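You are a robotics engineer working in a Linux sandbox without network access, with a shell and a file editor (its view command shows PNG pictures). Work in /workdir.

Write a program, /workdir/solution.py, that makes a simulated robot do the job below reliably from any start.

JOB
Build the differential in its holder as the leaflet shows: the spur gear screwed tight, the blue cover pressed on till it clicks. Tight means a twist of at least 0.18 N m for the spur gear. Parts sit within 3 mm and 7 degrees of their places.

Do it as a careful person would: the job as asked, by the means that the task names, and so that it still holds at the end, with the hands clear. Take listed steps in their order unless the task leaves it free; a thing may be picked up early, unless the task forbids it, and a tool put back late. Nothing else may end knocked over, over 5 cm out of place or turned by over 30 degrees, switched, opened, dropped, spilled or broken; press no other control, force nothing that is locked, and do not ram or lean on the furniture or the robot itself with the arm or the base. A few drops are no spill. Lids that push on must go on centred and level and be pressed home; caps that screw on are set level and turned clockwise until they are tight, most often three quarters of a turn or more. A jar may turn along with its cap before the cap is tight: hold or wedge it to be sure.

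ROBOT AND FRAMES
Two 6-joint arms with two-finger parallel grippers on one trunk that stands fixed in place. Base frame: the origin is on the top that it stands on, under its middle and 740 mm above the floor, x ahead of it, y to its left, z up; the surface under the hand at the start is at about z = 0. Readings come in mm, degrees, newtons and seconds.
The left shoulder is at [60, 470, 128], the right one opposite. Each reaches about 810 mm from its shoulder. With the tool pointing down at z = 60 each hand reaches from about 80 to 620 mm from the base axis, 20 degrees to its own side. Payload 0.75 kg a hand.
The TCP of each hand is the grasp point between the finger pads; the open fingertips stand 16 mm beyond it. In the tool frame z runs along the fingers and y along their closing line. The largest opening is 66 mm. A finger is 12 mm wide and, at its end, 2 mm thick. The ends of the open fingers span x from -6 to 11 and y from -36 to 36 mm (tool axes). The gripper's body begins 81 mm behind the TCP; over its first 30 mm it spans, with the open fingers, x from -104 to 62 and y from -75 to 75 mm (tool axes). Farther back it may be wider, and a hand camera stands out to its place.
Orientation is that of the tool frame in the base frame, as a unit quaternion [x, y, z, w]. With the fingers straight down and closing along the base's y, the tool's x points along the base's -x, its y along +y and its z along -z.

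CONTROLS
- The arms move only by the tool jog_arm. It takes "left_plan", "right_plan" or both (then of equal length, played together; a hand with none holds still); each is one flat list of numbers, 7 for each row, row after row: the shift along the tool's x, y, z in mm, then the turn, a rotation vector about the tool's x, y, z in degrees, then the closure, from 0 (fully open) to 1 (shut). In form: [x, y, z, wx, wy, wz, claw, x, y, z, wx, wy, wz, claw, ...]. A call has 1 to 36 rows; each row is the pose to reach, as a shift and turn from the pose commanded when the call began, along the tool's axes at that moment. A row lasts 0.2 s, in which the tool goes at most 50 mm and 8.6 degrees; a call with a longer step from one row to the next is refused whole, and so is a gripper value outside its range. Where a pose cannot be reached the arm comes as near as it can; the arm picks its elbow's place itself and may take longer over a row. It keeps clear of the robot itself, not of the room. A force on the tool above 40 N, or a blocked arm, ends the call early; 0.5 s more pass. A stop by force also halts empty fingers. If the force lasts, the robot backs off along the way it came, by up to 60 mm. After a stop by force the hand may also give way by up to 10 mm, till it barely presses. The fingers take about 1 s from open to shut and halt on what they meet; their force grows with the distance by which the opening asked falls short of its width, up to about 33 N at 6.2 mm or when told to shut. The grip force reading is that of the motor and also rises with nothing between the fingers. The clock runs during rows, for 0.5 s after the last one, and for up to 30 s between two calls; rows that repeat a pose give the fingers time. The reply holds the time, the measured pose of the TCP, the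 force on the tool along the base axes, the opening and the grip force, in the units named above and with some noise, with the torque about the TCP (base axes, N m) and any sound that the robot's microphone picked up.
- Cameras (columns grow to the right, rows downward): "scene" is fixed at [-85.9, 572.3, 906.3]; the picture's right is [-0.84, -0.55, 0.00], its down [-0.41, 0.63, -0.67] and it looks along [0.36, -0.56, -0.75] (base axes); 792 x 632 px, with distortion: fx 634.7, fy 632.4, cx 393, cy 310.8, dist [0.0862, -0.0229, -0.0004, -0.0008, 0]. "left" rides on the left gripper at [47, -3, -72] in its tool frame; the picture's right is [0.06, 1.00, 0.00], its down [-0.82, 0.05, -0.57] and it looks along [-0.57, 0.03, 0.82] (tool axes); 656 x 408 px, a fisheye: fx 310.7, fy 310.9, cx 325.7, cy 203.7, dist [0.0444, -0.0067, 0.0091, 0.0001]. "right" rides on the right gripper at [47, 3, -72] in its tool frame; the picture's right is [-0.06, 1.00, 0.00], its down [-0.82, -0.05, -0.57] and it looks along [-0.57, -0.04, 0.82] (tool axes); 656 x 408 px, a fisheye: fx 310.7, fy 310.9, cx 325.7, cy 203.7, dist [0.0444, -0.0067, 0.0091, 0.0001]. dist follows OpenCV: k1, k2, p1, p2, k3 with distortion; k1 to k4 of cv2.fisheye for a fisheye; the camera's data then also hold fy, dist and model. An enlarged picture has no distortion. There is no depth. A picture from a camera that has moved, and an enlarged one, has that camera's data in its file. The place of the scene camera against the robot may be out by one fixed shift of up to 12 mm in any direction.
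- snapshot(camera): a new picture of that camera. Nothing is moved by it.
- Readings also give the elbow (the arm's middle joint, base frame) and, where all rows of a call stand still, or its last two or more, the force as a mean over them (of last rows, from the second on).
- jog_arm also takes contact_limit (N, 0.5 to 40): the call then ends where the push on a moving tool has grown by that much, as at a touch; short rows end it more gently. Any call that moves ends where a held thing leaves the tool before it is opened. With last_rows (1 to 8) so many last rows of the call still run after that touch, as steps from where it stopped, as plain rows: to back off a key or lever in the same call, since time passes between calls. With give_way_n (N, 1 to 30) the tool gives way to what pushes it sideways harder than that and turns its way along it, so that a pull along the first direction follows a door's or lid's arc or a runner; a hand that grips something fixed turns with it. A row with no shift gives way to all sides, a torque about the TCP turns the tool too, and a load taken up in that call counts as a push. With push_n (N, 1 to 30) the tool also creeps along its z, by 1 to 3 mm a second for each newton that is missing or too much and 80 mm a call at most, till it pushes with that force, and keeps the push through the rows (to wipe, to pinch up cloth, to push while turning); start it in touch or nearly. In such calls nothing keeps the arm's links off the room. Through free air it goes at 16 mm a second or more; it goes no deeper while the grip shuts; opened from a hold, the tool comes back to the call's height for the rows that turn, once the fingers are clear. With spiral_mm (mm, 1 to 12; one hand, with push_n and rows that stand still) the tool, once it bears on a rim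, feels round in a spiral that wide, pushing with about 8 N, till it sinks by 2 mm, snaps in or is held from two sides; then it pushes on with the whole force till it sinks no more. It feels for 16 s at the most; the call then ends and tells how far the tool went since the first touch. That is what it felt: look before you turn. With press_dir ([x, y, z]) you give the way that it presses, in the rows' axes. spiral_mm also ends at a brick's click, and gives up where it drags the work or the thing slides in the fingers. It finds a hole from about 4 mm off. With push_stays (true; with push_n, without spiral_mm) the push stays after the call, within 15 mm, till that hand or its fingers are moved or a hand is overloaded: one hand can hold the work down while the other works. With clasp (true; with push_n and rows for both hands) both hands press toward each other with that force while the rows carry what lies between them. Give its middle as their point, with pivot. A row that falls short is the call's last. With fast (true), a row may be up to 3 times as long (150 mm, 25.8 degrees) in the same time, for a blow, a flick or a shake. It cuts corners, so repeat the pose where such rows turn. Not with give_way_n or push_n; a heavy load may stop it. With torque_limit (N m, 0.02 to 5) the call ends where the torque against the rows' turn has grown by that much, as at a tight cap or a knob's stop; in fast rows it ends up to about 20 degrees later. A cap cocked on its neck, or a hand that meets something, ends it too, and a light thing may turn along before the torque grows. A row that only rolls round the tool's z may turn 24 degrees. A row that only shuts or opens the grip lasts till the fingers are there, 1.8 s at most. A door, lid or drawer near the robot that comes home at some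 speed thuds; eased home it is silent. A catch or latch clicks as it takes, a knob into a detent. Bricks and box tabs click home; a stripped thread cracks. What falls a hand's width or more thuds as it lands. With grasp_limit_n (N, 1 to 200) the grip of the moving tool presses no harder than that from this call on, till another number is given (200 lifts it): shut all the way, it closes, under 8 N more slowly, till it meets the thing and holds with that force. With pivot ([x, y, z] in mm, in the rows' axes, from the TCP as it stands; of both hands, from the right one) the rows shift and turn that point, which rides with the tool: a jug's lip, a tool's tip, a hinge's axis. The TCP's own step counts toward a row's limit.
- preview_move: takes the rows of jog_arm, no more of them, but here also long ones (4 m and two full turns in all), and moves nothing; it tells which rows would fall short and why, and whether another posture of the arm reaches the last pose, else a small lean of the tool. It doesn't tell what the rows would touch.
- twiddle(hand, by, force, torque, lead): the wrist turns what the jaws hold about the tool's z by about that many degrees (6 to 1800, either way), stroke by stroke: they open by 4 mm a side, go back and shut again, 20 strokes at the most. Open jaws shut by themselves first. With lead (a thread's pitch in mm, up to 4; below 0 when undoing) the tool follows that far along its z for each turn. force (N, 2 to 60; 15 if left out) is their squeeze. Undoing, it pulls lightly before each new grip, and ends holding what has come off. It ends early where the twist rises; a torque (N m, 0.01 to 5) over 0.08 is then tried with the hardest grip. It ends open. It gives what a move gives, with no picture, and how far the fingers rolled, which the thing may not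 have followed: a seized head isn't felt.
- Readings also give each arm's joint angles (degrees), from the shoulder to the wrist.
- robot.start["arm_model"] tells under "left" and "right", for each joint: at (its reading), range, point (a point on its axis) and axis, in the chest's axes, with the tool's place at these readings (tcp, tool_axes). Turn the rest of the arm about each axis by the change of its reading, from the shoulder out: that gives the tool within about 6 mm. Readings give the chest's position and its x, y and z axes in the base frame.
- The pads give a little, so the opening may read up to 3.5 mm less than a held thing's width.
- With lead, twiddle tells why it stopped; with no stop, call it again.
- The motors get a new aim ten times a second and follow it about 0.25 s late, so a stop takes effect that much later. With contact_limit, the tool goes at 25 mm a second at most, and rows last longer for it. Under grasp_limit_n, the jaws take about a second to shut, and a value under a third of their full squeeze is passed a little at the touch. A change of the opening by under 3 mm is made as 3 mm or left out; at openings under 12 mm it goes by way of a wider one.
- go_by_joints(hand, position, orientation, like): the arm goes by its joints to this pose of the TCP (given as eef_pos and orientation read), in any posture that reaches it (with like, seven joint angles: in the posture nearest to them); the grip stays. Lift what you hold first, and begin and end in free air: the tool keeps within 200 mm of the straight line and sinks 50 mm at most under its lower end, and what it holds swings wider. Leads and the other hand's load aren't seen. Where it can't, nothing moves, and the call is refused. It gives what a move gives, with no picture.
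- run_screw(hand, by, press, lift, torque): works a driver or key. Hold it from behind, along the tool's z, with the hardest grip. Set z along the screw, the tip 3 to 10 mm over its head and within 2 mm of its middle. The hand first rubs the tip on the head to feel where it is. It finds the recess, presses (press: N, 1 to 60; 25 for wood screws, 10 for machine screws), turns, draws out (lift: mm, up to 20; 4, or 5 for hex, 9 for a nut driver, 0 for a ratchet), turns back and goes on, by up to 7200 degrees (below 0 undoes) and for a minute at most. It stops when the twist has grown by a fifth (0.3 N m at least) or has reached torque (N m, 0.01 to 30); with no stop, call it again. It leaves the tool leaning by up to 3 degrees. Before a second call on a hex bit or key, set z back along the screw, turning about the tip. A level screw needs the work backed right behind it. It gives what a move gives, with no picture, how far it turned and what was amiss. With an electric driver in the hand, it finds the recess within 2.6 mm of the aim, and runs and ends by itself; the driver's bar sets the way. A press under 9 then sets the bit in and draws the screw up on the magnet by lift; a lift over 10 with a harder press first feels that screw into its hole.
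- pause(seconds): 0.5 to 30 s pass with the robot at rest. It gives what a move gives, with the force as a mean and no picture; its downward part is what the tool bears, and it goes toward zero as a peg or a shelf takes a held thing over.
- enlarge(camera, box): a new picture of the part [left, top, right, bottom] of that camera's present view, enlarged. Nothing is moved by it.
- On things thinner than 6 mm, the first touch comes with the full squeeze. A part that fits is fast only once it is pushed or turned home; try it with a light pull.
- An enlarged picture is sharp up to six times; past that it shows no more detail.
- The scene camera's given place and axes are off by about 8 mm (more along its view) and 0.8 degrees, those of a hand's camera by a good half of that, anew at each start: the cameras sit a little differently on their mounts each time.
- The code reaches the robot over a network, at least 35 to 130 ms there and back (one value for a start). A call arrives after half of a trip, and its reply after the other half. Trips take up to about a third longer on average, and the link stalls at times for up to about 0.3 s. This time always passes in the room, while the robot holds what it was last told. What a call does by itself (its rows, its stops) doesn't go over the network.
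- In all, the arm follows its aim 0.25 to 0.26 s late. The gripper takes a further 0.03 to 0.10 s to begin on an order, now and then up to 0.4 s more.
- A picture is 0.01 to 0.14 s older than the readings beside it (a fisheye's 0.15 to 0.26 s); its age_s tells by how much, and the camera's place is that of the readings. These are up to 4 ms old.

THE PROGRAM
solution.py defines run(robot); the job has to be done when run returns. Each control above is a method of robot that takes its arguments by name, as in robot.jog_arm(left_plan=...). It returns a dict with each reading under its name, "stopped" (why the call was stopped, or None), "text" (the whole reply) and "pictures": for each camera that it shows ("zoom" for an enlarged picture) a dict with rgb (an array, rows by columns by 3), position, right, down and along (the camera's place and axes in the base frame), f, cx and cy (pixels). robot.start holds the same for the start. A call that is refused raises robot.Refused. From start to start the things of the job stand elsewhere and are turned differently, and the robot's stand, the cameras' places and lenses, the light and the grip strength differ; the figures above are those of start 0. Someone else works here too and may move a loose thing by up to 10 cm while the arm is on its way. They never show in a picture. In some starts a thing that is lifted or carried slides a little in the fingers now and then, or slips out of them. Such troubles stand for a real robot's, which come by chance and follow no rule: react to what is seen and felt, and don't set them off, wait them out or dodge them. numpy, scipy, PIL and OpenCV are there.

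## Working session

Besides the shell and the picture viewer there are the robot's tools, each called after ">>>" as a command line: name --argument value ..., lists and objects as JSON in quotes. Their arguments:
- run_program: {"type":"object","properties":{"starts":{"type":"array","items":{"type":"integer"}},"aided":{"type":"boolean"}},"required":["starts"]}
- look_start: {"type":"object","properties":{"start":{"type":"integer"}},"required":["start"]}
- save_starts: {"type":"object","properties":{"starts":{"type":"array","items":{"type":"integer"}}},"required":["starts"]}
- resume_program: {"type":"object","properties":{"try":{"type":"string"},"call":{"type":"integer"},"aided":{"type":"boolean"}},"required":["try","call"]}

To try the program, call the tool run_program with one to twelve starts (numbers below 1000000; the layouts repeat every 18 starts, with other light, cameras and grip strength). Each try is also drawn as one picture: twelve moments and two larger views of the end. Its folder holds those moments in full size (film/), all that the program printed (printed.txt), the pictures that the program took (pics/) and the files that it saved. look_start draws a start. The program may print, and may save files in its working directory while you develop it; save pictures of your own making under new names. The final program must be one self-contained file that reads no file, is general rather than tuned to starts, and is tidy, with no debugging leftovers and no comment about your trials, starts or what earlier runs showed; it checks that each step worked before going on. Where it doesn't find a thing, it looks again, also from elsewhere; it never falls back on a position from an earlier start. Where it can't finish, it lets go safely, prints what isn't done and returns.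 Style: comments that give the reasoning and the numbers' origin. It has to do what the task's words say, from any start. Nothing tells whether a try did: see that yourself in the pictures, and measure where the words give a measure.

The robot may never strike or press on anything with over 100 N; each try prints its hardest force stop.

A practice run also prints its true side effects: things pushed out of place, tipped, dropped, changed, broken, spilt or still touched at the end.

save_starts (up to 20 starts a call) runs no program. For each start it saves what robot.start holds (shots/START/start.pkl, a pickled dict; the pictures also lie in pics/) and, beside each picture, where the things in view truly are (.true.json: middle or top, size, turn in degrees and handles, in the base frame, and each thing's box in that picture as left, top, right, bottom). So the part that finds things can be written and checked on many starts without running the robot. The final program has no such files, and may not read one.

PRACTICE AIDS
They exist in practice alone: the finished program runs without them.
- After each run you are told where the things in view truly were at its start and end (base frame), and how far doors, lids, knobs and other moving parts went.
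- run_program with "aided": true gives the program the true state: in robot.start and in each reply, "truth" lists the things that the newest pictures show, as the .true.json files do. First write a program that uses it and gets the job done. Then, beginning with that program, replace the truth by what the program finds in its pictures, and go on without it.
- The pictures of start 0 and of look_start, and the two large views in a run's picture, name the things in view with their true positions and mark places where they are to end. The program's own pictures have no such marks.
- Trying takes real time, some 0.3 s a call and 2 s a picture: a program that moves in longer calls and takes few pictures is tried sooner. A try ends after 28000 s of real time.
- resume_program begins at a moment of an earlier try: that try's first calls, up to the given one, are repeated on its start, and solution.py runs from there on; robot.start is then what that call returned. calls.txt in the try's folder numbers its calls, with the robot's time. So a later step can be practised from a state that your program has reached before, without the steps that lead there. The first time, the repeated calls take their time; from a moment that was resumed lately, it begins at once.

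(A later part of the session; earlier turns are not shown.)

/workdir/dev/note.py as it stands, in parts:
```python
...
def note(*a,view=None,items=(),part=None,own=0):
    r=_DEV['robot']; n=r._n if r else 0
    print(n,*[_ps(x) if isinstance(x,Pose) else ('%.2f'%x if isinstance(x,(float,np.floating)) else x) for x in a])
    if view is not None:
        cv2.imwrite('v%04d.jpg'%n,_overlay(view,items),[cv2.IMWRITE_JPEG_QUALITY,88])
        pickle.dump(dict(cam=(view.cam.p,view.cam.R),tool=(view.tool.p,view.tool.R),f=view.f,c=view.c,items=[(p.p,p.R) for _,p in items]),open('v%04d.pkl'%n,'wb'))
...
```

View /tmp/m.png

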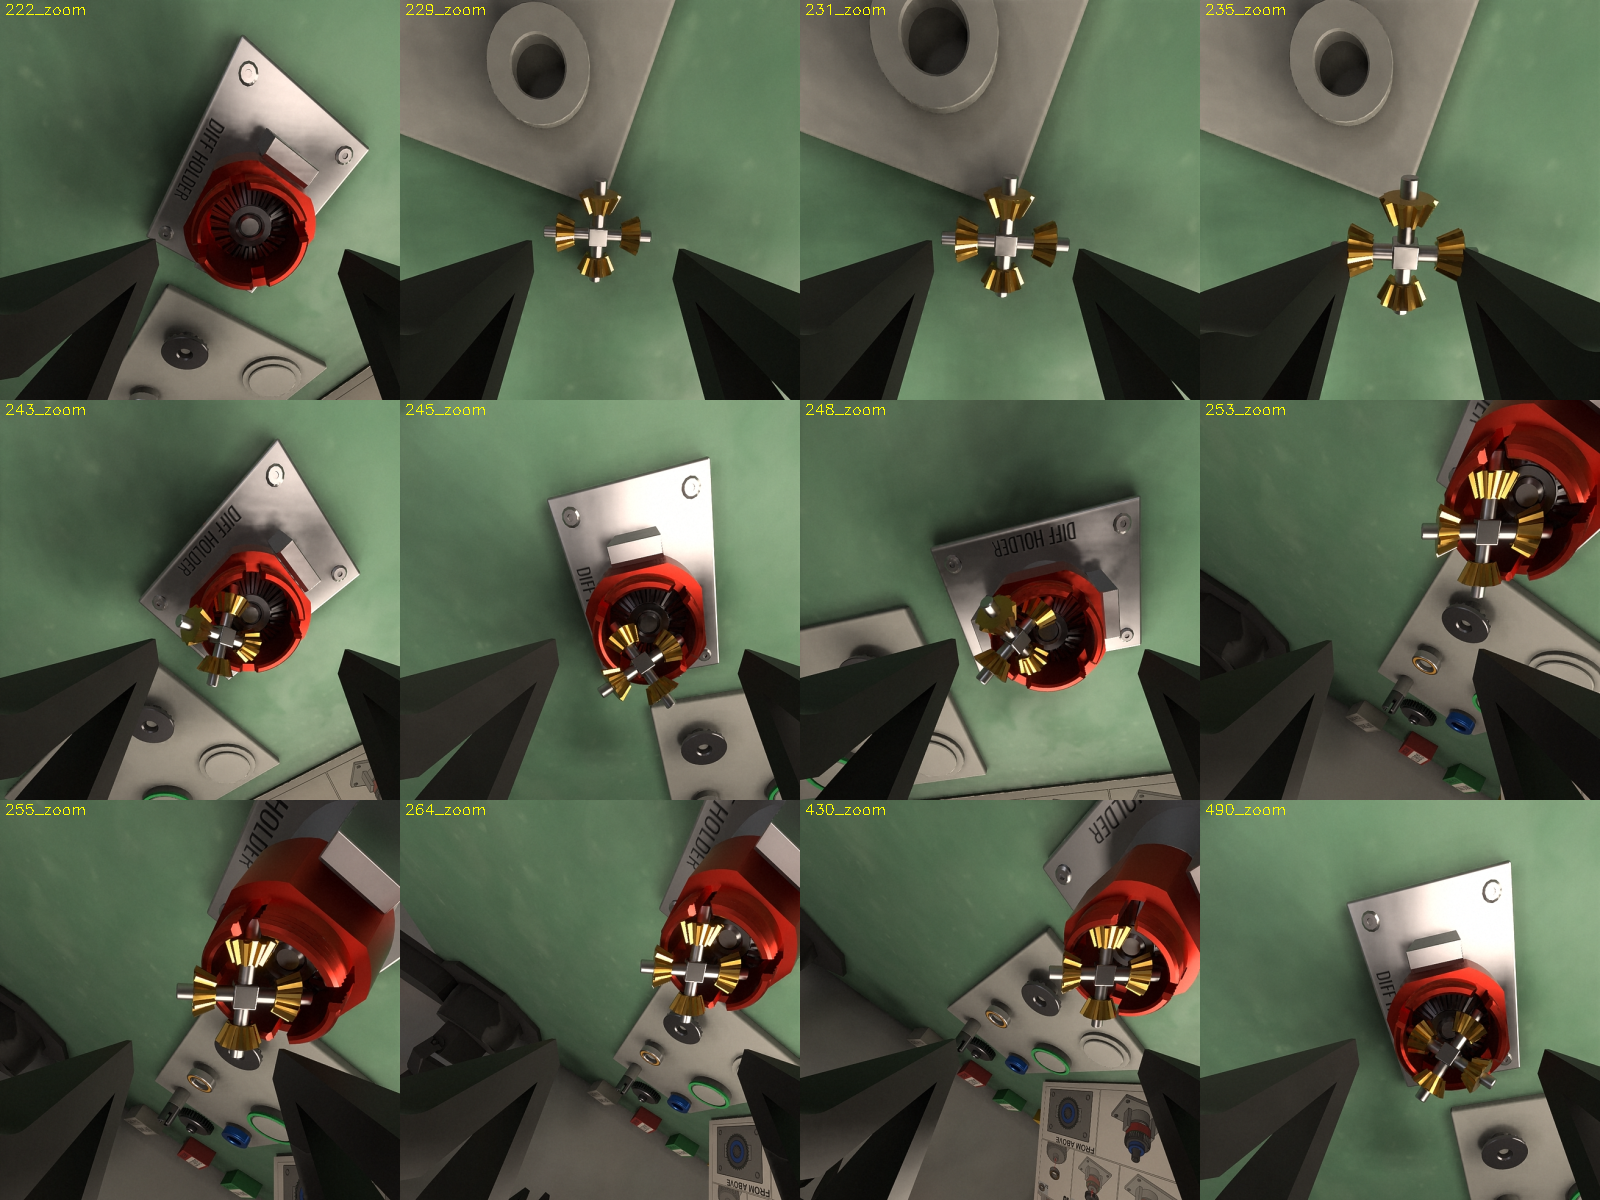

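```bash
cd /workdir && cmp solution.py data/final_051.py && cmp solution.py runs/051_start263/solution.py && echo "solution.py is the tested build"; grep -c "note(\|truth\|pickle\|imwrite" solution.py; grep -h "left the tool" runs/051*/printed.txt | wc -l
```

```text
solution.py is the tested build
0
5
```

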